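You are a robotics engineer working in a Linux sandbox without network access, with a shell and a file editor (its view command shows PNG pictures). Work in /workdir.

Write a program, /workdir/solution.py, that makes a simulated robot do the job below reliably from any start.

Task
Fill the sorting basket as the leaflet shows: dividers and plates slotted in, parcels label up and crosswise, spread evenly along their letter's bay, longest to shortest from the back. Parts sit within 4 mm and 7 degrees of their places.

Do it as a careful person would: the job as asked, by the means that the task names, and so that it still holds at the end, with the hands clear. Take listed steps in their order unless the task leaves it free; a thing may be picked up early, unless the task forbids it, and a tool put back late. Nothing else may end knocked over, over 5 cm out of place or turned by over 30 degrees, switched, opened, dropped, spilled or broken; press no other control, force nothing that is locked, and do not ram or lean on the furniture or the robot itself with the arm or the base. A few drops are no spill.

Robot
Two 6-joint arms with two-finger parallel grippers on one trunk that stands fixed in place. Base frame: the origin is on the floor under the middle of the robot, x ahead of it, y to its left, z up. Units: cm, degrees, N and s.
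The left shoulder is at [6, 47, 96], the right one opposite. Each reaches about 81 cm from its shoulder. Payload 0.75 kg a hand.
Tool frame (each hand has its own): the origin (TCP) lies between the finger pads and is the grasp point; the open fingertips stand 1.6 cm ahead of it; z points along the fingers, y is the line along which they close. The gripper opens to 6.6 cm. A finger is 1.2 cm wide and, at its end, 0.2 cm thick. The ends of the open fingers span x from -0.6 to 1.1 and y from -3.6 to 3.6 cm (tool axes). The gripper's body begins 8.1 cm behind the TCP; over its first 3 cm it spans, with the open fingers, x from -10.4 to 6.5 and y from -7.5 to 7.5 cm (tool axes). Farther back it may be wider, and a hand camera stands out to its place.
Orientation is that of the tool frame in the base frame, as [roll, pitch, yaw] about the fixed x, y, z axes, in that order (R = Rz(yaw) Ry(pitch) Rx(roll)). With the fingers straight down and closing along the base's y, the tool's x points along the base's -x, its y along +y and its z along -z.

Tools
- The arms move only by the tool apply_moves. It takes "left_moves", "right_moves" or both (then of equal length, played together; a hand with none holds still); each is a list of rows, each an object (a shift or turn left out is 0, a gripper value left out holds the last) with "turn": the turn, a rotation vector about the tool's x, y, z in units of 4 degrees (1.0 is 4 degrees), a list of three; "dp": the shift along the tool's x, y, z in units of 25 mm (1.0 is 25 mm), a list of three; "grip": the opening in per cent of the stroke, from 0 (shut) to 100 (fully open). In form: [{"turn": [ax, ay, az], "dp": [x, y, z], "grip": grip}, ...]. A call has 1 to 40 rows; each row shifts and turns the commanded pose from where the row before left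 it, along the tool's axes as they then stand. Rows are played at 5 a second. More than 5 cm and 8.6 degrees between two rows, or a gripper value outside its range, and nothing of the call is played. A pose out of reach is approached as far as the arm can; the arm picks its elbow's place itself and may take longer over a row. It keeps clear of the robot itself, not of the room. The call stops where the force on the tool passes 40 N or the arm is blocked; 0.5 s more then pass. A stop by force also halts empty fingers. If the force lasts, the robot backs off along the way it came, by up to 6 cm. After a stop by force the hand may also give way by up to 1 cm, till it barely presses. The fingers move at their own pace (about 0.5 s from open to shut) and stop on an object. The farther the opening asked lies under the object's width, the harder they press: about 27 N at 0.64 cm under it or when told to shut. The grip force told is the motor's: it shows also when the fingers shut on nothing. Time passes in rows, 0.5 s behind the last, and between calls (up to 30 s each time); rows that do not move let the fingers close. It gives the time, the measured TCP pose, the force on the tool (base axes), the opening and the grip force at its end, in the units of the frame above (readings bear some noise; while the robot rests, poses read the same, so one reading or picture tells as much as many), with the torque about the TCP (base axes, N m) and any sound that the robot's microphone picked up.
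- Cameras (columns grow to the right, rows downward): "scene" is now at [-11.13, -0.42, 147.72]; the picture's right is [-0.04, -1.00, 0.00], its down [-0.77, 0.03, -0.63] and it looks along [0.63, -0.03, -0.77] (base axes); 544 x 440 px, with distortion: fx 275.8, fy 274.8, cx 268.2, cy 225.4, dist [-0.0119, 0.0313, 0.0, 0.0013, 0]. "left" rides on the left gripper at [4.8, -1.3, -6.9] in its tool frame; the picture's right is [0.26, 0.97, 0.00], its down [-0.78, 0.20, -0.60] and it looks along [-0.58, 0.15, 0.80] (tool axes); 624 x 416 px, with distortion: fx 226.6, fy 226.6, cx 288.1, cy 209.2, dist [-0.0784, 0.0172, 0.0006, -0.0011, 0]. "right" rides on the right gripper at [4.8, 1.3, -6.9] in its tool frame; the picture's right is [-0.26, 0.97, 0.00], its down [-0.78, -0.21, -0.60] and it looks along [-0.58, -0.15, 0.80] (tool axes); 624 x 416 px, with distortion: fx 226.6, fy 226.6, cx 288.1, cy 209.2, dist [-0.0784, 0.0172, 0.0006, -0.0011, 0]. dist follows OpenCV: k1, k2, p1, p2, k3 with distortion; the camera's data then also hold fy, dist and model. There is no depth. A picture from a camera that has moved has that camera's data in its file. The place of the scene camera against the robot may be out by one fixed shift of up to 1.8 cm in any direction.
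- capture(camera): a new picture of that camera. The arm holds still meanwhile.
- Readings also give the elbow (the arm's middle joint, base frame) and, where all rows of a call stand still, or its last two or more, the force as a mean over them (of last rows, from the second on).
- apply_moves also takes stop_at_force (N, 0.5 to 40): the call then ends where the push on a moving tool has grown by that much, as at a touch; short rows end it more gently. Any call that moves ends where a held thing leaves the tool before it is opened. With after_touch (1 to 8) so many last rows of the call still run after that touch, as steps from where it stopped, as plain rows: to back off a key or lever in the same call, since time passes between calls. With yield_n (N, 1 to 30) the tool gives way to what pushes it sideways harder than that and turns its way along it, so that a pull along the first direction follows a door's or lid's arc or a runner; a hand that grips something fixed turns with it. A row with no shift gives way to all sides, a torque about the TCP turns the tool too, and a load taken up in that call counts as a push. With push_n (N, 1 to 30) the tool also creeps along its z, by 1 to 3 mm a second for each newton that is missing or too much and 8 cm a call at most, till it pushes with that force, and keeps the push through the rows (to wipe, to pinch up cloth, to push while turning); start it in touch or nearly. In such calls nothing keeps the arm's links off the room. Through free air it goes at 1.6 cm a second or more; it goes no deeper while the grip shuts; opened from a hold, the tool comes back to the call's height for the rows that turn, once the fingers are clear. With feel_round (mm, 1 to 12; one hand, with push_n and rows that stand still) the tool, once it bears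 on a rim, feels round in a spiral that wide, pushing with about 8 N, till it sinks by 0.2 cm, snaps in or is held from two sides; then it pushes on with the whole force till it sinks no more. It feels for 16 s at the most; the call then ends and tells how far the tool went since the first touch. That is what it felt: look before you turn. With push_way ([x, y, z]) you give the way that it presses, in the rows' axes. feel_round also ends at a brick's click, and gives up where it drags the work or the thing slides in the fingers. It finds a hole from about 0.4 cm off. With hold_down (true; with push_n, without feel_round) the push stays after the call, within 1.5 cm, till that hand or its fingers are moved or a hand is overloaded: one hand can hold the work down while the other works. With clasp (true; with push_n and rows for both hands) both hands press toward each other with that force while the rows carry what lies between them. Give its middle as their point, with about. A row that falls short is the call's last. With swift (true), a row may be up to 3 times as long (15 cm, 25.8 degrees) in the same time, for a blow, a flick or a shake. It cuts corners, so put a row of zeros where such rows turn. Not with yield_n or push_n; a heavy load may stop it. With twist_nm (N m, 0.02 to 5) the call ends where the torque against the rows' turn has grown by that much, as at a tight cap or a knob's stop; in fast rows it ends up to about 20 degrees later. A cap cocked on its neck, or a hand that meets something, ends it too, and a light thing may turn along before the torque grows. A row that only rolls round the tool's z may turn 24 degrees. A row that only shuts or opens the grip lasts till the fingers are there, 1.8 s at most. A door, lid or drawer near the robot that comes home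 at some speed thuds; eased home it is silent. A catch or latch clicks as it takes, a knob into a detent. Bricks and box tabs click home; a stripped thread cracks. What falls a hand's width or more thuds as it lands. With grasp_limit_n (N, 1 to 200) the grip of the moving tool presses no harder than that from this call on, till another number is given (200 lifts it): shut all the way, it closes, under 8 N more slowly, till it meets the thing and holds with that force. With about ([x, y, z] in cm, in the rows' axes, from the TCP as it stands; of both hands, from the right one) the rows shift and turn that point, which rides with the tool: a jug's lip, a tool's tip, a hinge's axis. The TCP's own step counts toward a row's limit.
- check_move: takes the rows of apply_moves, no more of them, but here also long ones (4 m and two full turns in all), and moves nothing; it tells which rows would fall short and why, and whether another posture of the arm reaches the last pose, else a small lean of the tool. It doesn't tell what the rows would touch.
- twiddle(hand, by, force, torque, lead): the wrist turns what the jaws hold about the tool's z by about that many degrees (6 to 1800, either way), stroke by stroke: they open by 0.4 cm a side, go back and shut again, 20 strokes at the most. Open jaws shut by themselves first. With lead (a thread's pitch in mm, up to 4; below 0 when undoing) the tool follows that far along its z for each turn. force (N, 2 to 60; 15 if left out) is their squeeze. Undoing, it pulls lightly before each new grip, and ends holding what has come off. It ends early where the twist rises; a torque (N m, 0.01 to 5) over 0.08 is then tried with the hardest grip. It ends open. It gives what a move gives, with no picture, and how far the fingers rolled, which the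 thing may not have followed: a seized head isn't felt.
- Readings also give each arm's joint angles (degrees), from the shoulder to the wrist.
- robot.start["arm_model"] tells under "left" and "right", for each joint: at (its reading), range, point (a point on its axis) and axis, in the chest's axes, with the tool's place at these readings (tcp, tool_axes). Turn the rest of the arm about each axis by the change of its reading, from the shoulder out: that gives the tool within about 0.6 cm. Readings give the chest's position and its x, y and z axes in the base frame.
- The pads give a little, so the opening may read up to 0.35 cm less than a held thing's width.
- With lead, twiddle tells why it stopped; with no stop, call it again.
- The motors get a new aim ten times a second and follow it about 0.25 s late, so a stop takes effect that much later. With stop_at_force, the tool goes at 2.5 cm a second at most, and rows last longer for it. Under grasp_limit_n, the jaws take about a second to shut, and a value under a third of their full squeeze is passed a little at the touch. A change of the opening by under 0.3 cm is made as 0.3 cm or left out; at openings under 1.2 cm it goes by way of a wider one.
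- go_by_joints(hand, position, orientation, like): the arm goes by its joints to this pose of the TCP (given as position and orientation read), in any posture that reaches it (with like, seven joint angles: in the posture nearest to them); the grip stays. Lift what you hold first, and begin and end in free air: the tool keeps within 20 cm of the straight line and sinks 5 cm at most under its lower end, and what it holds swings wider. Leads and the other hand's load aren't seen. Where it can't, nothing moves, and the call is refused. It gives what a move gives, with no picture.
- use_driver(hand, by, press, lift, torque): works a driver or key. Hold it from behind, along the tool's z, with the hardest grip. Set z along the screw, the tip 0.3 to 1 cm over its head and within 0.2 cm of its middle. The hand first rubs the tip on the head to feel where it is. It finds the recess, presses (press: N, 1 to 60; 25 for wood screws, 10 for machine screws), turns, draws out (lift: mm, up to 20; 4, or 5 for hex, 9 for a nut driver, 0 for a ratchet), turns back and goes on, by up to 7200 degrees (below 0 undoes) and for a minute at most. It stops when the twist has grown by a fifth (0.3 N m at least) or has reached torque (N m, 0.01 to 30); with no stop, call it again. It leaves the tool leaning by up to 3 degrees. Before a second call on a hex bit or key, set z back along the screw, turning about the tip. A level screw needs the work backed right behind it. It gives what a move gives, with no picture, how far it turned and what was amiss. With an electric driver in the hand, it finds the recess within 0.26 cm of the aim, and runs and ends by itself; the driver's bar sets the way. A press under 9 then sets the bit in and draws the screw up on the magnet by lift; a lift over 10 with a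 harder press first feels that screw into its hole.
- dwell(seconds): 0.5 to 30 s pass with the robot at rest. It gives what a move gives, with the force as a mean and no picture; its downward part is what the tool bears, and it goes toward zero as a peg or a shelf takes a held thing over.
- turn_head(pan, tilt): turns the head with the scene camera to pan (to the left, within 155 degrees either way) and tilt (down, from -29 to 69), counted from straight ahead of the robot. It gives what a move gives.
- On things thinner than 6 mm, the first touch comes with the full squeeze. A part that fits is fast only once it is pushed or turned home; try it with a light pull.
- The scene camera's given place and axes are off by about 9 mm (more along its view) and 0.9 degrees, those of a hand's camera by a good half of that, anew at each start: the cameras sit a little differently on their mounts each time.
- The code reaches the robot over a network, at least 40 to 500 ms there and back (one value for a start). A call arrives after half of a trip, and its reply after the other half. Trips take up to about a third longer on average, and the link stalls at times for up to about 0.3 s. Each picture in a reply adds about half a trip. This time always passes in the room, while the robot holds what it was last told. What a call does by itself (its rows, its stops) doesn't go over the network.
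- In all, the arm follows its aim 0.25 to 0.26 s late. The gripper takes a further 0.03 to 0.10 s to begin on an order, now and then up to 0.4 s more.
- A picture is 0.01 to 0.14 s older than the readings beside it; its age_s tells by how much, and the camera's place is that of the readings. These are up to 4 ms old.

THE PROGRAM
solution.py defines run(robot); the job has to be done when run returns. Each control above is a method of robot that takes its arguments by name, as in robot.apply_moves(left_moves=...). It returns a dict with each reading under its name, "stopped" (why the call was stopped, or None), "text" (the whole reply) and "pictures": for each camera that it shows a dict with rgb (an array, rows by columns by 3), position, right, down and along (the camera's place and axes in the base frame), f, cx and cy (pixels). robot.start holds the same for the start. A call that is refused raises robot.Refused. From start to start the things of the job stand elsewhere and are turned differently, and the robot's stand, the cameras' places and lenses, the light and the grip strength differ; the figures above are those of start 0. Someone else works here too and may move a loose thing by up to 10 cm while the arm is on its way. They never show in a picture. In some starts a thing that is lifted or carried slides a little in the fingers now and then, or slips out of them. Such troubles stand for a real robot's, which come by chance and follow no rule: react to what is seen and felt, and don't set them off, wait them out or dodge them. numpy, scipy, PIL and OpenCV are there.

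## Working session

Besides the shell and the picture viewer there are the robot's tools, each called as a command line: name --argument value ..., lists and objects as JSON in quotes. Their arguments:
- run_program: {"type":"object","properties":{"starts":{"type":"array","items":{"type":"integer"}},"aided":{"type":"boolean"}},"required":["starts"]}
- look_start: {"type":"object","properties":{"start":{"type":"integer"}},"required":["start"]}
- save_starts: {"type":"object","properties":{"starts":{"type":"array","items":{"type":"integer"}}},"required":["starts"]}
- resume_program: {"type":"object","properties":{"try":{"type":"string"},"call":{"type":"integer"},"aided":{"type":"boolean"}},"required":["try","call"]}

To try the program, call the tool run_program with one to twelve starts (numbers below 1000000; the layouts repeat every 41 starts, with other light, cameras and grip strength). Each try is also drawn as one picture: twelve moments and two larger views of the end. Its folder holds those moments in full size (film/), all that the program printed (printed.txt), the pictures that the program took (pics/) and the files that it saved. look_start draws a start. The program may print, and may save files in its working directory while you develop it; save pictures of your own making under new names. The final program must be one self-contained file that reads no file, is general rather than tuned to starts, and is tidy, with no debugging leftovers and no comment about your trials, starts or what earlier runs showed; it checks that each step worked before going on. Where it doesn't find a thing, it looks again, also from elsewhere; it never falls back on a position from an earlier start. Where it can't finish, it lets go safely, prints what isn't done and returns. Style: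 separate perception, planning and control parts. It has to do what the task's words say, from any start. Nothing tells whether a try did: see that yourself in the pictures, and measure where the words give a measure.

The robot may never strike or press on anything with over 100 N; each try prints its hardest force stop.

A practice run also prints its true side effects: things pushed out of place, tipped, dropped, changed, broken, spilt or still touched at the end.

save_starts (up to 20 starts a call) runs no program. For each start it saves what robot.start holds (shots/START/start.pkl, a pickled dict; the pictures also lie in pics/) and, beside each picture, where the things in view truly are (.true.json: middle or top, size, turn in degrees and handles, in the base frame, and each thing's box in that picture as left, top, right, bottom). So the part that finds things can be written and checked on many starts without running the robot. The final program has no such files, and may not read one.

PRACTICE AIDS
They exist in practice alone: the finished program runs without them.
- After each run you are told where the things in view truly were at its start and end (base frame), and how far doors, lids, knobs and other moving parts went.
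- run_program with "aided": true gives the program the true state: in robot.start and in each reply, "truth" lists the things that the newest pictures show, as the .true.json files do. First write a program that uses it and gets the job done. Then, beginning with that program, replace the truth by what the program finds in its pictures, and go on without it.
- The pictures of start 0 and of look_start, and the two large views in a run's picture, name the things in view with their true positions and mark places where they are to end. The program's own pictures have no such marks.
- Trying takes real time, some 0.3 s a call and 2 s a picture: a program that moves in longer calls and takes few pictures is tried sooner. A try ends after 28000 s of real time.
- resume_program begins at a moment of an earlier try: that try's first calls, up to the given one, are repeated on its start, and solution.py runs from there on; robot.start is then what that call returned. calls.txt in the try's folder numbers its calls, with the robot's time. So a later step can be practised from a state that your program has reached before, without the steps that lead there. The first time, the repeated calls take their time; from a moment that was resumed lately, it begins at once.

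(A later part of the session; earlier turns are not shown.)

View /workdir/tmp/m.png

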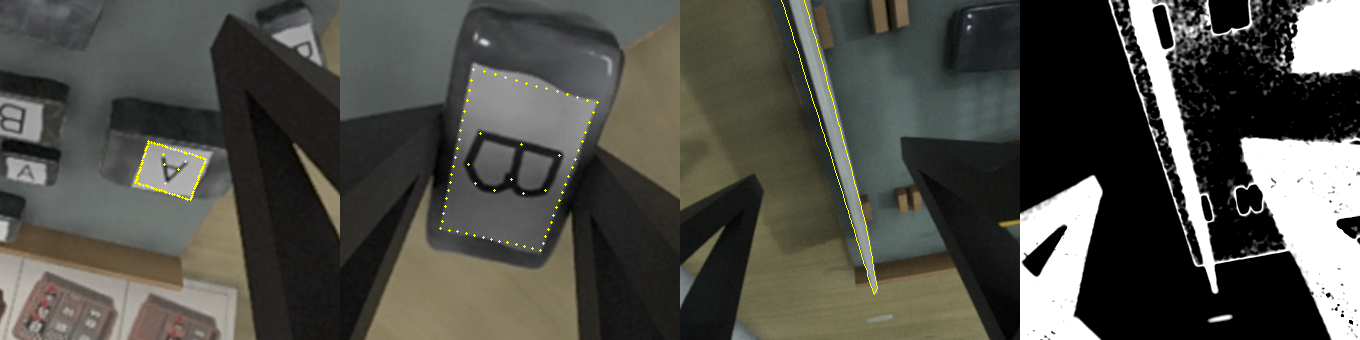

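```bash
cd /workdir && wc -l src/*.py dev/*.py && cat dev/mk.sh
```

```text
   123 src/10_geometry.py
   147 src/20_robot.py
   119 src/30_kit.py
    92 src/35_world.py
   179 src/40_views.py
   206 src/42_basket.py
   288 src/44_parts.py
    75 src/50_routes.py
   357 src/52_grips.py
   141 src/60_arm.py
   164 src/62_rig.py
   146 src/64_handling.py
    60 dev/aid.py
    83 dev/base.py
    20 dev/carve.py
    21 dev/crop.py
    19 dev/e1.py
    22 dev/e2.py
    45 dev/e3.py
    16 dev/e4.py
    21 dev/e5.py
     8 dev/e6.py
    19 dev/e7.py
    29 dev/e8.py
    29 dev/e9.py
    22 dev/fake.py
    19 dev/fric.py
    31 dev/geo.py
    32 dev/harness.py
    29 dev/kfit.py
    27 dev/kfit2.py
    21 dev/kfit3.py
    18 dev/kin0.py
    38 dev/lat0.py
    37 dev/lat1.py
    25 dev/leaf.py
    17 dev/leaf2.py
    40 dev/leaf3.py
    44 dev/lib.py
    10 dev/plot.py
    15 dev/t1.py
    37 dev/t2.py
    14 dev/t3.py
    11 dev/truth.py
  2916 total
#!/bin/bash
cd /workdir; cat src/*.py dev/harness.py dev/aid.py dev/$1.py > solution.py; python3 -m py_compile solution.py
```

```bash
cd /workdir && cat src/10_geometry.py src/20_robot.py src/30_kit.py
```

```text
"""Fill the sorting basket as its leaflet shows.

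Lengths are in cm and angles in degrees. A pose is a 4 x 4 matrix, and most helpers also take stacks of poses.
The file has five parts: geometry and models, perception, planning, control, and the job itself.
"""
import copy
import functools
import itertools
from dataclasses import dataclass, field

import cv2
import numpy as np
from scipy import ndimage
from scipy.optimize import least_squares, linear_sum_assignment
from scipy.spatial import cKDTree
from scipy.spatial.transform import Rotation


class Trouble(Exception):
    """A step could not be done as planned."""


# ======================================================================================================================
# Geometry
# ======================================================================================================================

def shift(x=0.0, y=0.0, z=0.0):
    """The pose that only shifts."""
    x, y, z = np.broadcast_arrays(x, y, z)
    out = np.tile(np.eye(4), x.shape + (1, 1))
    out[..., :3, 3] = np.stack([x, y, z], axis=-1)
    return out


def turn(axis, angle):
    """The pose that only turns, about the axis 'x', 'y' or 'z'."""
    angle = np.radians(angle)
    i, j = {"x": (1, 2), "y": (2, 0), "z": (0, 1)}[axis]
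    out = np.tile(np.eye(4), np.shape(angle) + (1, 1))
    out[..., i, i] = out[..., j, j] = np.cos(angle)
    out[..., j, i] = np.sin(angle)
    out[..., i, j] = -np.sin(angle)
    return out


def make_pose(rotation, position):
    out = np.eye(4)
    out[:3, :3], out[:3, 3] = rotation, position
    return out


def flat_pose(x, y, z, yaw):
    return shift(x, y, z) @ turn("z", yaw)


def from_vector(vector):
    """The pose of a shift and a rotation vector."""
    return make_pose(Rotation.from_rotvec(vector[3:], degrees=True).as_matrix(), vector[:3])


def to_vector(pose):
    return np.r_[pose[:3, 3], Rotation.from_matrix(pose[:3, :3]).as_rotvec(degrees=True)]


def inverse(pose):
    out = np.zeros_like(pose)
    out[..., :3, :3] = np.swapaxes(pose[..., :3, :3], -1, -2)
    out[..., :3, 3:] = -out[..., :3, :3] @ pose[..., :3, 3:]
    out[..., 3, 3] = 1
    return out


def apply(pose, points):
    return np.asarray(points) @ np.swapaxes(pose[..., :3, :3], -1, -2) + pose[..., None, :3, 3]


def yaw_of(pose):
    return np.degrees(np.arctan2(pose[..., 1, 0], pose[..., 0, 0]))


def wrap(angle, period=360.0):
    return (angle + period / 2) % period - period / 2


def unit(vector):
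    return vector / np.linalg.norm(vector, axis=-1, keepdims=True)


def difference(a, b):
    """How far two poses lie apart, as a length and an angle."""
    vector = to_vector(inverse(a) @ b)
    return np.linalg.norm(vector[:3]), np.linalg.norm(vector[3:])


def blend(a, b, step=0.5, angle=3.0):
    """Poses along the straight way from a to b, without a."""
    length, swing = difference(a, b)
    count = int(max(length / step, swing / angle)) + 1
    vector = to_vector(inverse(a) @ b)
    return np.array([a @ from_vector(vector * k / count) for k in range(1, count + 1)])


def grid(*axes):
    """All combinations of the values on the axes, as one array for each axis."""
    return [values.ravel() for values in np.meshgrid(*axes, indexing="ij")]


def box_edges(low, high, spacing):
    """Points on the edges of a box."""
    points = np.column_stack(grid(*[np.linspace(a, b, int(np.ceil((b - a) / spacing)) + 1) for a, b in zip(low, high)]))
    return points[(np.isclose(points, low) | np.isclose(points, high)).sum(axis=1) >= 2]


def box_corners(half):
    return np.column_stack(grid((-1, 1), (-1, 1), (-1, 1))) * half


def box_distance(points, low, high):
    """The distance of points from a box, below zero inside it."""
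    beyond = np.maximum(low - points, points - high)
    return np.linalg.norm(np.maximum(beyond, 0), axis=-1) + np.minimum(beyond.max(axis=-1), 0)


# ======================================================================================================================
# Model of the robot
# ======================================================================================================================

HANDS = ("left", "right")
SIDE = {"left": 1, "right": -1}
SHOULDER = {hand: np.array([6.0, 47.0 * SIDE[hand], 96.0]) for hand in HANDS}
ELBOW_OFFSET, UPPER_ARM, FOREARM, WRIST_TO_TCP = 5.96, 30.0, 30.0, 19.98
JOINT_LOW = np.array([-100.0, -95.0, 27.0, -130.0, 12.0, -170.0])
JOINT_HIGH = np.array([100.0, 66.0, 160.0, 130.0, 120.0, 170.0])
JOINT_LEVER = np.array([1.0, 1.0, 0.6, 0.35, 0.35, 0.15])  # cm that the hand moves for one degree, roughly
LINK_MASSES = ((0.8, 1.6, 21.0), (0.79, 0.0, 10.6), (0.32, 0.0, 25.2), (0.41, 0.0, 4.6), (0.7, -2.0, 9.5))  # kg, x, z
PLATFORM_FRONT, PLATFORM_TOP = 20.0, 84.0

FULL_OPENING, FINGERTIP = 6.6, 1.6
# Cross-sections of a finger: z, least x, greatest x, and how far its outside lies beyond half the opening.
FINGER = np.array([(-7.4, -2.6, 2.6, 3.1), (-5.0, -2.6, 2.6, 2.7), (-4.0, -2.3, 2.3, 2.55), (-3.0, -2.1, 2.0, 2.15),
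                   (-2.0, -1.8, 1.9, 1.75), (-1.0, -1.3, 1.6, 1.35), (0.0, -0.75, 1.25, 0.85), (1.0, -0.5, 0.85, 0.4),
                   (1.6, -0.35, 0.7, 0.15)])
# The corners of a finger's front end as its camera sees them: x, how far beyond half the opening, z.
FINGER_END = np.array([(0.8, 0.03, 1.6), (0.8, 0.18, 1.6), (-0.23, 0.03, 1.6),
                       (1.48, 0.45, -2.0), (1.48, 2.0, -2.0), (-1.58, 0.45, -2.0)])


def other(hand):
    return HANDS[1 - HANDS.index(hand)]


def read_tool(reply, hand):
    """The tool pose as the robot reads it."""
    rotation = Rotation.from_euler("xyz", reply[hand + "_orientation"], degrees=True)
    return make_pose(rotation.as_matrix(), reply[hand + "_position"])


def link_frames(hand, joints):
    """The frames of the six links, each with its origin on its joint."""
    q, sign = np.moveaxis(np.asarray(joints, float), -1, 0), -SIDE[hand]
    steps = (shift(*SHOULDER[hand]) @ turn("z", sign * q[0]), turn("y", q[1]),
             shift(ELBOW_OFFSET, 0, UPPER_ARM) @ turn("y", q[2]), shift(z=FOREARM) @ turn("z", sign * q[3]),
             turn("y", q[4]), turn("z", sign * q[5]))
    return list(itertools.accumulate(steps, np.matmul))


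def tool_pose(hand, joints):
    return link_frames(hand, joints)[-1] @ shift(z=WRIST_TO_TCP)


def solve_joints(hand, tool, excess=0.001):
    """The joint angles for a tool pose, with the elbow up; not a number where it is out of reach by the excess."""
    wrist = tool[..., :3, 3] - WRIST_TO_TCP * tool[..., :3, 2] - SHOULDER[hand]
    upper, bend = np.hypot(ELBOW_OFFSET, UPPER_ARM), np.arctan2(ELBOW_OFFSET, UPPER_ARM)
    cosine = ((wrist ** 2).sum(axis=-1) - upper ** 2 - FOREARM ** 2) / (2 * upper * FOREARM)
    elbow = np.arccos(np.where(abs(cosine) < 1 + excess, np.clip(cosine, -1, 1), np.nan))
    waist = np.arctan2(wrist[..., 1], wrist[..., 0])
    shoulder = (np.arctan2(np.hypot(wrist[..., 0], wrist[..., 1]), wrist[..., 2]) - bend
                - np.arctan2(FOREARM * np.sin(elbow), upper + FOREARM * np.cos(elbow)))
    rest = inverse(turn("z", np.degrees(waist)) @ turn("y", np.degrees(shoulder + elbow + bend))) @ tool
    sign = -SIDE[hand]
    return np.degrees(np.stack([sign * waist, shoulder, elbow + bend,
                                sign * np.arctan2(rest[..., 1, 2], rest[..., 0, 2]),
                                np.arccos(np.clip(rest[..., 2, 2], -1, 1)),
                                sign * np.arctan2(rest[..., 2, 1], -rest[..., 2, 0])], axis=-1))


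class ArmModel:
    """How an arm truly stands for what it reads, given the errors of its joints, base, gripper and camera mount."""

    DOUBT = np.array([[2.0] * 6, [0.3] * 5 + [0.01], [0.15] * 3 + [0.5] * 3, [0.5, 0.5, 1.0] + [0.5] * 3])

    def __init__(self, hand, told_mount, errors=np.zeros((4, 6))):
        self.hand, self.told_mount, self.errors = hand, told_mount, errors
        self.base = shift(*SHOULDER[hand]) @ from_vector(errors[1]) @ shift(*-SHOULDER[hand])
        self.gripper, self.mount = from_vector(errors[2]), told_mount @ from_vector(errors[3])

    def tool(self, reading):
        return self.base @ tool_pose(self.hand, reading + self.errors[0]) @ self.gripper

    def joints(self, reading):
        """The joint angles at which a faultless arm has its tool where this one has."""
        return reading + wrap(solve_joints(self.hand, self.tool(reading), np.inf) - reading)

    def reading(self, joints):
        tool = inverse(self.base) @ tool_pose(self.hand, joints) @ inverse(self.gripper)
        return joints + wrap(solve_joints(self.hand, tool, np.inf) - self.errors[0] - joints)


def joint_room(joints):
    """The degrees left to the nearest end of a joint's working range, far below zero for a pose out of reach."""
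    return np.nan_to_num(np.minimum(joints - JOINT_LOW, JOINT_HIGH - joints).min(axis=-1), nan=-99.0)


def gravity_moments(hand, joints):
    """The moment of the arm's weight about each joint, in kg cm."""
    frames, sign = link_frames(hand, joints), -SIDE[hand]
    moments = np.zeros(np.shape(joints))
    for link, (mass, x, z) in enumerate(LINK_MASSES, start=1):
        centre = (frames[link] @ [x, 0, z, 1])[..., :3]
        for joint in range(link + 1):
            axis = frames[joint][..., :3, 1] if joint in (1, 2, 4) else sign * frames[joint][..., :3, 2]
            moments[..., joint] += mass * (np.cross(centre - frames[joint][..., :3, 3], [0, 0, -1]) * axis).sum(-1)
    return moments


def body_boxes(hand):
    """Boxes round the gripper's rail, camera, camera stalk, motor, rear housing and wrist, in the tool frame."""
    near, far = sorted((-0.3 * SIDE[hand], -2.7 * SIDE[hand]))
    return np.array([[(-2.1, -7.7, -9.8), (2.1, 7.7, -7.4)], [(4.2, near, -9.3), (6.4, far, -7.2)],
                     [(1.0, near, -11.0), (5.5, far, -8.6)], [(-6.0, -2.3, -13.7), (1.5, 2.3, -9.0)],
                     [(-11.5, -2.3, -13.7), (-6.0, 2.3, -9.7)], [(-2.8, -2.8, -23.0), (2.8, 2.8, -13.7)]])


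def finger_section(z):
    return [np.interp(z, FINGER[:, 0], FINGER[:, k]) for k in (1, 2, 3)]


def finger_points(opening):
    """Points on the edges of both fingers, for one opening or for many."""
    z = np.r_[np.arange(-7.4, 0, 0.8), np.arange(0, FINGERTIP + 0.1, 0.4)]
    low, high, outside = finger_section(z)
    edges = ((low, 0 * z), (high, 0 * z), (low, outside), (high, outside), ((low + high) / 2, outside))
    points = np.vstack([np.column_stack([x, y, z]) for x, y in edges])
    points = points + np.multiply.outer(opening, [[0, 0.5, 0]])
    return np.concatenate([points, points * [1, -1, 1]], axis=-2)


BODY_POINTS = {hand: np.vstack([box_edges(low, high, 0.8 if high[2] > -13 else 2.0) for low, high in body_boxes(hand)])
               for hand in HANDS}


def gripper_points(hand, opening):
    fingers = finger_points(opening)
    body = np.broadcast_to(BODY_POINTS[hand], fingers.shape[:-2] + BODY_POINTS[hand].shape)
    return np.concatenate([fingers, body], axis=-2)


def gripper_distance(hand, points, narrowest, widest):
    """The distance of points in the tool frame from a gripper whose fingers move between two openings."""
    x, y, z = np.moveaxis(points, -1, 0)
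    low, high, outside = finger_section(z)
    beyond = np.stack([np.maximum(low - x, x - high), np.maximum(narrowest / 2 - abs(y), abs(y) - widest / 2 - outside),
                       np.maximum(FINGER[0, 0] - z, z - FINGERTIP)])
    distance = 0.93 * np.linalg.norm(np.maximum(beyond, 0), axis=0)
    for box in body_boxes(hand):
        distance = np.minimum(distance, box_distance(points, *box))
    return distance


# ======================================================================================================================
# Model of the kit
#
# The basket frame lies on the middle of the basket's floor, with x to its back and y to its left. The frame of a part
# lies in its middle: x along its length, y across it, z up, so that a parcel's letter stands upright toward +y.
# ======================================================================================================================

TABLE_TOP, BOARD_TOP, BASKET_FLOOR = 75.0, 75.8, 76.2
BOARD_HALF, LIP_HALF, BASKET_ON_BOARD = np.array([19.0, 44.0]), np.array([0.5, 44.0, 1.5]), 1.2
LEAFLET_FOOT, LEAFLET_SIDE, LEAFLET_SLOPE, LEAFLET_TOP = 23.0, 8.0, 1.8, 103.0  # from the middle of the board
TABLE_FRONT, TABLE_SIDE = -20.5, 58.0  # from the middle of the board
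FLOOR_HALF, RIM_HALF, RIM_TOP = np.array([12.3, 16.3]), np.array([15.7, 19.6]), 10.7
RIM_PINCH = (-14.9, 0.0, 9.7)
SLOT_Y, RIB_TOP = 5.57, 5.75
POCKET_X, POCKET_TOP, POCKET_FLOOR = 15.03, 12.4, 10.85
BAY_Y = {"A": 11.17, "B": 0.0, "C": -11.17}
HOLE_STEP = np.array([0.78, 0.39])
# The strokes of the letters, for a height of 1.
LETTERS = {"A": [[(-0.36, -0.5), (0, 0.5), (0.36, -0.5)], [(-0.24, -0.16), (0.24, -0.16)]],
           "B": [[(0.12, 0.03), (0.27, 0.22), (0.15, 0.48), (-0.37, 0.5), (-0.39, -0.47), (0.05, -0.52), (0.29, -0.39),
                  (0.33, -0.14), (0.12, 0.03), (-0.38, 0.03)]],
           "C": [[(0.3, 0.34), (0.08, 0.48), (-0.24, 0.36), (-0.36, 0.05), (-0.24, -0.4), (-0.03, -0.49), (0.15, -0.48),
                  (0.29, -0.36)]]}


@dataclass(eq=False)
class Part:
    name: str
    kind: str
    size: np.ndarray
    place: np.ndarray  # in the basket frame
    letter: str = ""


def divider(name, y):
    return Part(name, "divider", np.array([27.2, 0.4, 7.8]), flat_pose(0, y, 3.9, 0))


def plate(letter):
    place = flat_pose(POCKET_X, BAY_Y[letter], POCKET_FLOOR + 2.75, -90)
    return Part(f"plate {letter}", "plate", np.array([4.0, 0.4, 5.5]), place, letter)


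def parcel(name, letter, x, *size):
    return Part(f"{name} parcel", "parcel", np.array(size), flat_pose(x, BAY_Y[letter], size[2] / 2, -90), letter)


# What the leaflet shows, in the order of its steps.
DIVIDERS = [divider("left divider", SLOT_Y), divider("right divider", -SLOT_Y)]
PLATES = [plate("A"), plate("B"), plate("C")]
PARCELS = [parcel("thick", "A", 8.68, 8.9, 4.9, 4.0), parcel("flat", "A", 1.68, 7.7, 4.1, 1.9),
           parcel("tiny", "A", -9.48, 4.7, 2.9, 1.8), parcel("roll", "A", -4.3, 6.5, 3.0, 2.4),
           parcel("long", "B", 7.9, 9.1, 4.5, 3.0), parcel("short", "B", -0.03, 6.9, 3.9, 2.6),
           parcel("slim", "B", -7.9, 5.5, 2.9, 2.0), parcel("wide", "C", 7.98, 8.5, 5.3, 2.6),
           parcel("square", "C", -0.12, 6.1, 4.9, 3.2), parcel("stubby", "C", -8.03, 4.9, 3.3, 2.8)]
PARTS = DIVIDERS + PLATES + PARCELS


FLIPS = np.array([np.eye(4), turn("z", 180), turn("x", 180), turn("y", 180)])  # a box looks the same after these


def turned_like(pose, model):
    """Of the two ways round in which a divider or a plate looks the same, the one that is nearer to a model."""
    return pose if pose[:3, 0] @ model[:3, 0] > 0 else pose @ FLIPS[1]


def is_hole(index):
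    """Whether the basket's floor has a hole at these (row, half column) numbers; its middle has a blank patch."""
    row, column = np.moveaxis(index, -1, 0)
    blank = (row >= -2) & (row <= 3) & (column >= -12) & (column <= 14)
    return (abs(row) <= 14) & (abs(column) <= 38) & ((row + column) % 2 == 0) & ~blank


def basket_height(x, y):
    """The height of the basket over its floor at places in its frame, and not a number beside it."""
    corner = 1.5
    beyond = np.hypot(np.maximum(abs(x) - FLOOR_HALF[0] + corner, 0), np.maximum(abs(y) - FLOOR_HALF[1] + corner, 0))
    height = np.interp(beyond - corner, [0, 1.7, 2.0, 3.45], [0, 8.9, RIM_TOP, RIM_TOP], right=np.nan)
    height = np.where((abs(x) < 5.4) & (height > 10), 11.3, height)
    height = np.where((abs(x) > 11.6) & (abs(abs(y) - SLOT_Y) < 0.5), np.maximum(height, RIB_TOP), height)
    pocket = (abs(x - POCKET_X) < 0.6) & (abs(wrap(y, BAY_Y["A"])) < 2.35) & (abs(y) < 15)
    return np.where(pocket, POCKET_TOP, height)


def rounded_outline(half, radius, z):
    """Points round a level rectangle with round corners."""
    angle = np.radians(np.linspace(0, 90, 4))
    quarter = np.column_stack([half[0] - radius + radius * np.cos(angle), half[1] - radius + radius * np.sin(angle)])
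    flat = np.vstack([quarter * signs for signs in ((1, 1), (-1, 1), (-1, -1), (1, -1))])
    return np.column_stack([flat, np.full(len(flat), z)])


BASKET_SHAPE = np.vstack([rounded_outline(RIM_HALF, 4.0, RIM_TOP - 0.2), rounded_outline(FLOOR_HALF + 0.2, 1.5, -0.4)])


def shape_of(part):
    """Points whose hull is the part."""
    half = part.size / 2
    if part.kind == "parcel":
        return np.vstack([rounded_outline(half - inset, 0.45 - inset, sign * (half[2] - drop))
                          for inset, drop in ((0.0, 0.45), (0.13, 0.13), (0.4, 0.0)) for sign in (-1, 1)])
    corners = box_corners(half)
    if part.kind == "divider":
        corners[corners[:, 2] < 0, 0] *= 0.89
    return corners


def label_of(parcel):
    """Half the size of a parcel's label, and the height of its letter."""
    half = np.array([min(4.08, parcel.size[0] - 1.9), parcel.size[1] - 0.65]) / 2
    return half, min(2.15, 1.44 * half[1])


def stand_of(part, pose):
    """The wooden stand that holds a divider or a plate at first, as a pose and half its size."""
    half = np.array([11.0, 1.1, 1.0]) if part.kind == "divider" else np.array([2.5, 1.0, 0.7])
    return flat_pose(*pose[:2, 3], BOARD_TOP + half[2], yaw_of(pose)), half
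```

```bash
cd /workdir && cat src/35_world.py src/40_views.py
```

```text
class World:
    """What is known of the room: where the basket stands and where each part lies."""

    def __init__(self, basket):
        self.home = self.basket = basket
        self.poses = {}  # of the parts that are at rest
        self.stands = []  # each as a pose and half its size

    @property
    def board(self):
        return self.home @ shift(-BASKET_ON_BOARD, 0, BOARD_TOP - BASKET_FLOOR)

    def target(self, part):
        return self.basket @ part.place

    def in_basket(self, pose):
        return (abs((inverse(self.basket) @ pose)[:2, 3]) < RIM_HALF).all()

    def move_basket(self, basket):
        """The basket has moved with all that is in it."""
        for part, pose in self.poses.items():
            if self.in_basket(pose):
                self.poses[part] = basket @ inverse(self.basket) @ pose
        self.basket = basket

    def with_basket(self, basket):
        """The world as it would be with the basket at another place."""
        world = copy.copy(self)
        world.poses = dict(self.poses)
        world.move_basket(basket)
        return world

    @staticmethod
    def _local(frame, places):
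        return np.moveaxis((places[..., :2] - frame[:2, 3]) @ frame[:2, :2], -1, 0)

    def ground(self, places):
        """The height of the table, the board or the basket's floor at these places."""
        height = np.full(places.shape[:-1], TABLE_TOP)
        for frame, half in ((self.board, BOARD_HALF), (self.basket, FLOOR_HALF)):
            x, y = self._local(frame, places)
            height = np.where((abs(x) < half[0]) & (abs(y) < half[1]), frame[2, 3], height)
        return height

    def on_table(self, places):
        x, y = self._local(self.board, places)
        return (x > TABLE_FRONT) & (abs(y) < TABLE_SIDE) & ((x < LEAFLET_FOOT) | (y < LEAFLET_SIDE))

    def fixtures(self, places):
        """The height of the basket's walls, the leaflet and the robot's own stand, and 0 elsewhere."""
        wall = np.nan_to_num(basket_height(*self._local(self.basket, places)))
        x, y = self._local(self.board, places)
        leaflet = np.minimum(TABLE_TOP + (x - LEAFLET_FOOT) * LEAFLET_SLOPE, LEAFLET_TOP)
        shoulder = np.hypot(places[..., 0] - SHOULDER["left"][0], abs(places[..., 1]) - SHOULDER["left"][1])
        return np.max([(wall > 0) * (BASKET_FLOOR + wall), (x > LEAFLET_FOOT) * (y > LEAFLET_SIDE) * leaflet,
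                       (places[..., 0] < PLATFORM_FRONT) * PLATFORM_TOP, (shoulder < 11) * 104.0], axis=0)

    def is_free(self, point, without=()):
        return all(box_distance(apply(inverse(pose), [point]), -part.size / 2, part.size / 2) > 0.5
                   for part, pose in self.poses.items() if part not in without)

    def offset(self, part):
        """How far a part at rest lies from its place, as a length and an angle."""
        pose, target = self.poses[part], self.target(part)
        return difference(pose if part.kind == "parcel" else turned_like(pose, target), target)

    def boxes(self, without=None):
        """The board's lip, the stands and the parts at rest, each as a pose and half its size."""
        lip = (self.board @ shift(BOARD_HALF[0], 0, LIP_HALF[2]), LIP_HALF)
        return [lip] + self.stands + [(pose, part.size / 2) for part, pose in self.poses.items() if part is not without]


class Relief:
    """The room as a map of heights."""

    CELL, CORNER, CELLS = 0.25, np.array([5.0, -72.0]), np.array([400, 576])

    def __init__(self, world, without=None, sink_ground=0.0):
        places = self.CORNER + self.CELL * (np.moveaxis(np.indices(self.CELLS), 0, -1) + 0.5)
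        self.heights = np.maximum(world.ground(places) - sink_ground, world.fixtures(places)).astype(np.float32)
        for pose, half in world.boxes(without):
            corners = apply(pose, box_corners(half))
            cells = (corners[:, 1::-1] - self.CORNER[::-1]) / self.CELL - 0.5
            top = cv2.fillConvexPoly(np.zeros_like(self.heights), cv2.convexHull(np.round(8 * cells).astype(np.int32)),
                                     float(corners[:, 2].max()), shift=3)
            self.heights = np.maximum(self.heights, top)

    def at(self, points):
        cells = np.clip(((points[..., :2] - self.CORNER) / self.CELL).astype(int), 0, self.CELLS - 1)
        return self.heights[cells[..., 0], cells[..., 1]]


# ======================================================================================================================
# Perception: pictures and outlines
# ======================================================================================================================

class View:
    """A picture together with the pose of the camera that took it."""

    def __init__(self, picture, hand=None, opening=0.0):
        self.rgb = np.asarray(picture["rgb"])
        self.focal = np.array([picture["f"], picture.get("fy", picture["f"])])
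        self.middle = np.array([picture["cx"], picture["cy"]])
        self.lens = np.asarray(picture.get("dist", np.zeros(5)), float)
        axes = Rotation.from_matrix(np.column_stack([picture["right"], picture["down"], picture["along"]]))
        self.told_pose = self.pose = make_pose(axes.as_matrix(), picture["position"])
        self.hand, self.opening = hand, opening
        self.tool = self.joints = None
        self.board_tint = None  # how the board looks to this camera
        self.free = np.ones(self.rgb.shape[:2], np.uint8)

    @property
    def matrix(self):
        return np.array([[self.focal[0], 0, self.middle[0]], [0, self.focal[1], self.middle[1]], [0, 0, 1]])

    def flatten(self, points):
        """Where points of the room fall in an ideal camera of focal length 1."""
        local = apply(inverse(self.pose), points)
        return local[..., :2] / np.maximum(local[..., 2:], 1e-3)

    def project(self, points):
        x, y = np.moveaxis(np.clip(self.flatten(points), -5, 5), -1, 0)
        k1, k2, p1, p2, k3 = self.lens
        r2 = np.minimum(x * x + y * y, 4.0)
        gain = 1 + r2 * (k1 + r2 * (k2 + r2 * k3))
        bent = np.stack([x * gain + 2 * p1 * x * y + p2 * (r2 + 2 * x * x),
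                         y * gain + 2 * p2 * x * y + p1 * (r2 + 2 * y * y)], axis=-1)
        return bent * self.focal + self.middle

    def on_level(self, pixels, z):
        """Where the rays through these pixels meet a level plane."""
        flat = cv2.undistortPointsIter(np.asarray(pixels, float).reshape(-1, 1, 2), self.matrix, self.lens, None, None,
                                       (cv2.TERM_CRITERIA_COUNT, 20, 0))[:, 0]
        rays = np.column_stack([flat, np.ones(len(flat))]) @ self.pose[:3, :3].T
        return self.pose[:3, 3] + rays * ((z - self.pose[2, 3]) / np.minimum(rays[:, 2], -1e-3))[:, None]

    def cover(self, points, margin=0):
        """The pixels that the hull of these points covers."""
        mask = np.zeros(self.free.shape, np.uint8)
        ahead = points[apply(inverse(self.pose), points)[:, 2] > 0.3]
        if len(ahead) > 2:
            hull = cv2.convexHull(np.round(self.project(ahead) * 8).astype(np.int32))
            cv2.fillConvexPoly(mask, hull, 1, shift=3)
            if margin:
                cv2.polylines(mask, [hull], True, 1, thickness=2 * margin, shift=3)
        return mask

    def mask_fingers(self):
        points = finger_points(self.opening)
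        self.free = np.ones_like(self.free)
        for finger in np.split(points, 2):
            self.free[self.cover(apply(self.tool, finger), margin=5) > 0] = 0

    def unmasked(self):
        view = copy.copy(self)
        view.free = np.ones_like(self.free)
        return view

    def down_to(self, level, relief):
        """This view without the pixels whose rays meet something known before they come down to a level."""
        height, width = self.free.shape
        ends = self.on_level(np.column_stack(grid(np.arange(1, height, 3), np.arange(1, width, 3))[::-1]), level)
        shares = np.arange(0.05, 13, 0.35)[:, None, None] / max(self.pose[2, 3] - level, 1.0)
        rays = ends + shares.clip(0, 1) * (self.pose[:3, 3] - ends)
        clear = (relief.at(rays) < rays[..., 2]).all(axis=0).reshape((height + 1) // 3, -1).astype(np.uint8)
        view = copy.copy(self)
        view.free = self.free & cv2.resize(clear, (width, height), interpolation=cv2.INTER_NEAREST)
        return view


def sample(image, pixels):
    """The values of a one-channel image at these pixels, and 0 outside it."""
    flat = pixels.reshape(-1, 2)
    values = ndimage.map_coordinates(image, (flat[:, 1], flat[:, 0]), order=1, output=np.float32)
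    return values.reshape(pixels.shape[:-1])


@functools.lru_cache(maxsize=60)
def smoothed(view, sigma):
    return cv2.GaussianBlur(view.rgb.astype(np.float32), (0, 0), sigma)


def redness(view, sigma=0.8):
    """About 1 on the basket and 0 on everything else."""
    red, green, blue = cv2.split(smoothed(view, sigma))
    return np.clip(((red - green) / (red + green + 8) - 0.12) / 0.16, 0, 1) * (blue < red)


def outline_samples(view, points, count):
    """Points of the room that lie evenly round the outline of a hull, with the outward directions in the picture."""
    flat = view.flatten(points)
    order = cv2.convexHull((flat * 1000).astype(np.float32), returnPoints=False)[:, 0]
    order = np.r_[order, order[0]]
    along = np.r_[0, np.cumsum(np.linalg.norm(np.diff(flat[order], axis=0), axis=1) + 1e-9)]
    stations = (np.arange(count) + 0.5) / count * along[-1]
    here, ahead = (np.column_stack([np.interp(stations + lead, along, axis) for axis in points[order].T])
                   for lead in (0, along[-1] * 1e-4))
    tangent = unit(view.project(ahead) - view.project(here) + 1e-12)
    return here, np.column_stack([tangent[:, 1], -tangent[:, 0]])


def find_edges(view, evidence, points, reach, count):
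    """Looks across a hull's outline for the step in the evidence. Gives points, normals, edge pixels and contrasts."""
    here, normals = outline_samples(view, points, count)
    pixels = view.project(here)
    scale = view.focal[0] / np.linalg.norm(here - view.pose[:3, 3], axis=1)
    offsets = np.maximum(reach * scale, 3.0)[:, None] * np.linspace(-1, 1, 25)
    lines = pixels[:, None] + offsets[..., None] * normals[:, None]
    seen = sample(view.free, lines) > 0.99
    values = np.where(seen, sample(evidence, lines) - 0.5, 0)
    step = np.argmax(np.cumsum(values, axis=1) - 0.002 * abs(np.arange(25) - 12), axis=1).clip(0, 23)
    rows, inside = np.arange(count), np.arange(25) <= step[:, None]
    before, after = values[rows, step], values[rows, step + 1]
    share = np.clip(before / np.maximum(before - after, 1e-6), 0, 1)
    found = offsets[rows, step] + share * (offsets[:, 1] - offsets[:, 0])
    contrast = np.minimum((values * inside).sum(1) / (step + 1), -(values * ~inside).sum(1) / (24 - step)) * 2
    visible = seen[:, 8:17].all(axis=1)
    contrast = np.where(seen[rows, step] & seen[rows, step + 1] & (step > 0) & (step < 23), contrast.clip(0, 1), 0)
    return here[visible], normals[visible], (pixels + found[:, None] * normals)[visible], contrast[visible]


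@dataclass
class Fit:
    pose: np.ndarray
    score: float  # 1 for a perfect match
    seen: float  # the share that is visible


def refine(misfit, pose, doubt, frame, stages):
    """Moves a pose until its misfit is least, stage by stage. Gives the pose and the last gaps and weights.

    The doubt tells how far it may plausibly shift along and turn about the axes of the frame. For a stack of poses the
    misfit gives the gaps of each, in units beyond which a gap is an outlier, and the weights of the gaps.
    """
    centre = make_pose(frame[:3, :3], pose[:3, 3])
    doubt, change = np.asarray(doubt, float), np.zeros(6)
    nudge = np.diag(np.minimum(1.0, np.repeat([0.02, 0.3], 3) / doubt))

    def moved(vector):
        return centre @ from_vector(vector * doubt) @ inverse(centre) @ pose

    for stage in stages:
        gaps, weights = misfit(np.array([moved(change + vector) for vector in (np.zeros(6), *nudge)]), stage)
        slope, step = (gaps[0] - gaps[1:]).T / np.diag(nudge), np.zeros(6)
        for _ in range(4):
            robust = weights / (1 + (gaps[0] - slope @ step) ** 2)
            step = np.linalg.solve((slope.T * robust) @ slope + np.eye(6), (slope.T * robust) @ gaps[0] - change)
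        change = change + step
    return moved(change), gaps[0] - slope @ step, weights


def fit_outline(views, evidences, shape, pose, doubt, reaches=(1.0, 0.6, 0.4, 0.3, 0.3), frame=np.eye(4), count=60,
                lowest=0.0):
    """Moves a convex shape until its outline, from the lowest level up, lies on the evidence's edges in all views."""
    def misfit(poses, reach):
        gaps, weights = [], []
        for view, evidence in zip(views, evidences):
            found = find_edges(view, evidence, apply(poses[0], shape), reach, count)
            here, normals, edges, contrast = (each[found[0][:, 2] > lowest] for each in found)
            size = np.linalg.norm(here - view.pose[:3, 3], axis=1) / view.focal[0]
            gap = ((edges - view.project(apply(poses @ inverse(poses[0]), here))) * normals).sum(axis=-1) * size
            gaps.append(gap / (0.4 * reach))
            weights.append(contrast * (0.2 * reach) ** 2 / (0.12 ** 2 + size ** 2))
        return np.hstack(gaps), np.concatenate(weights)

    pose, gaps, weights = refine(misfit, pose, doubt, frame, reaches)
    whole = sum((outline_samples(view, apply(pose, shape), count)[0][:, 2] > lowest).sum() for view in views)
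    on_edge = (weights > 0) * np.exp(-(gaps * 0.4 * reaches[-1] / 0.2) ** 2)
    return Fit(pose, on_edge.mean() if len(gaps) else 0.0, len(gaps) / max(whole, 1))
```

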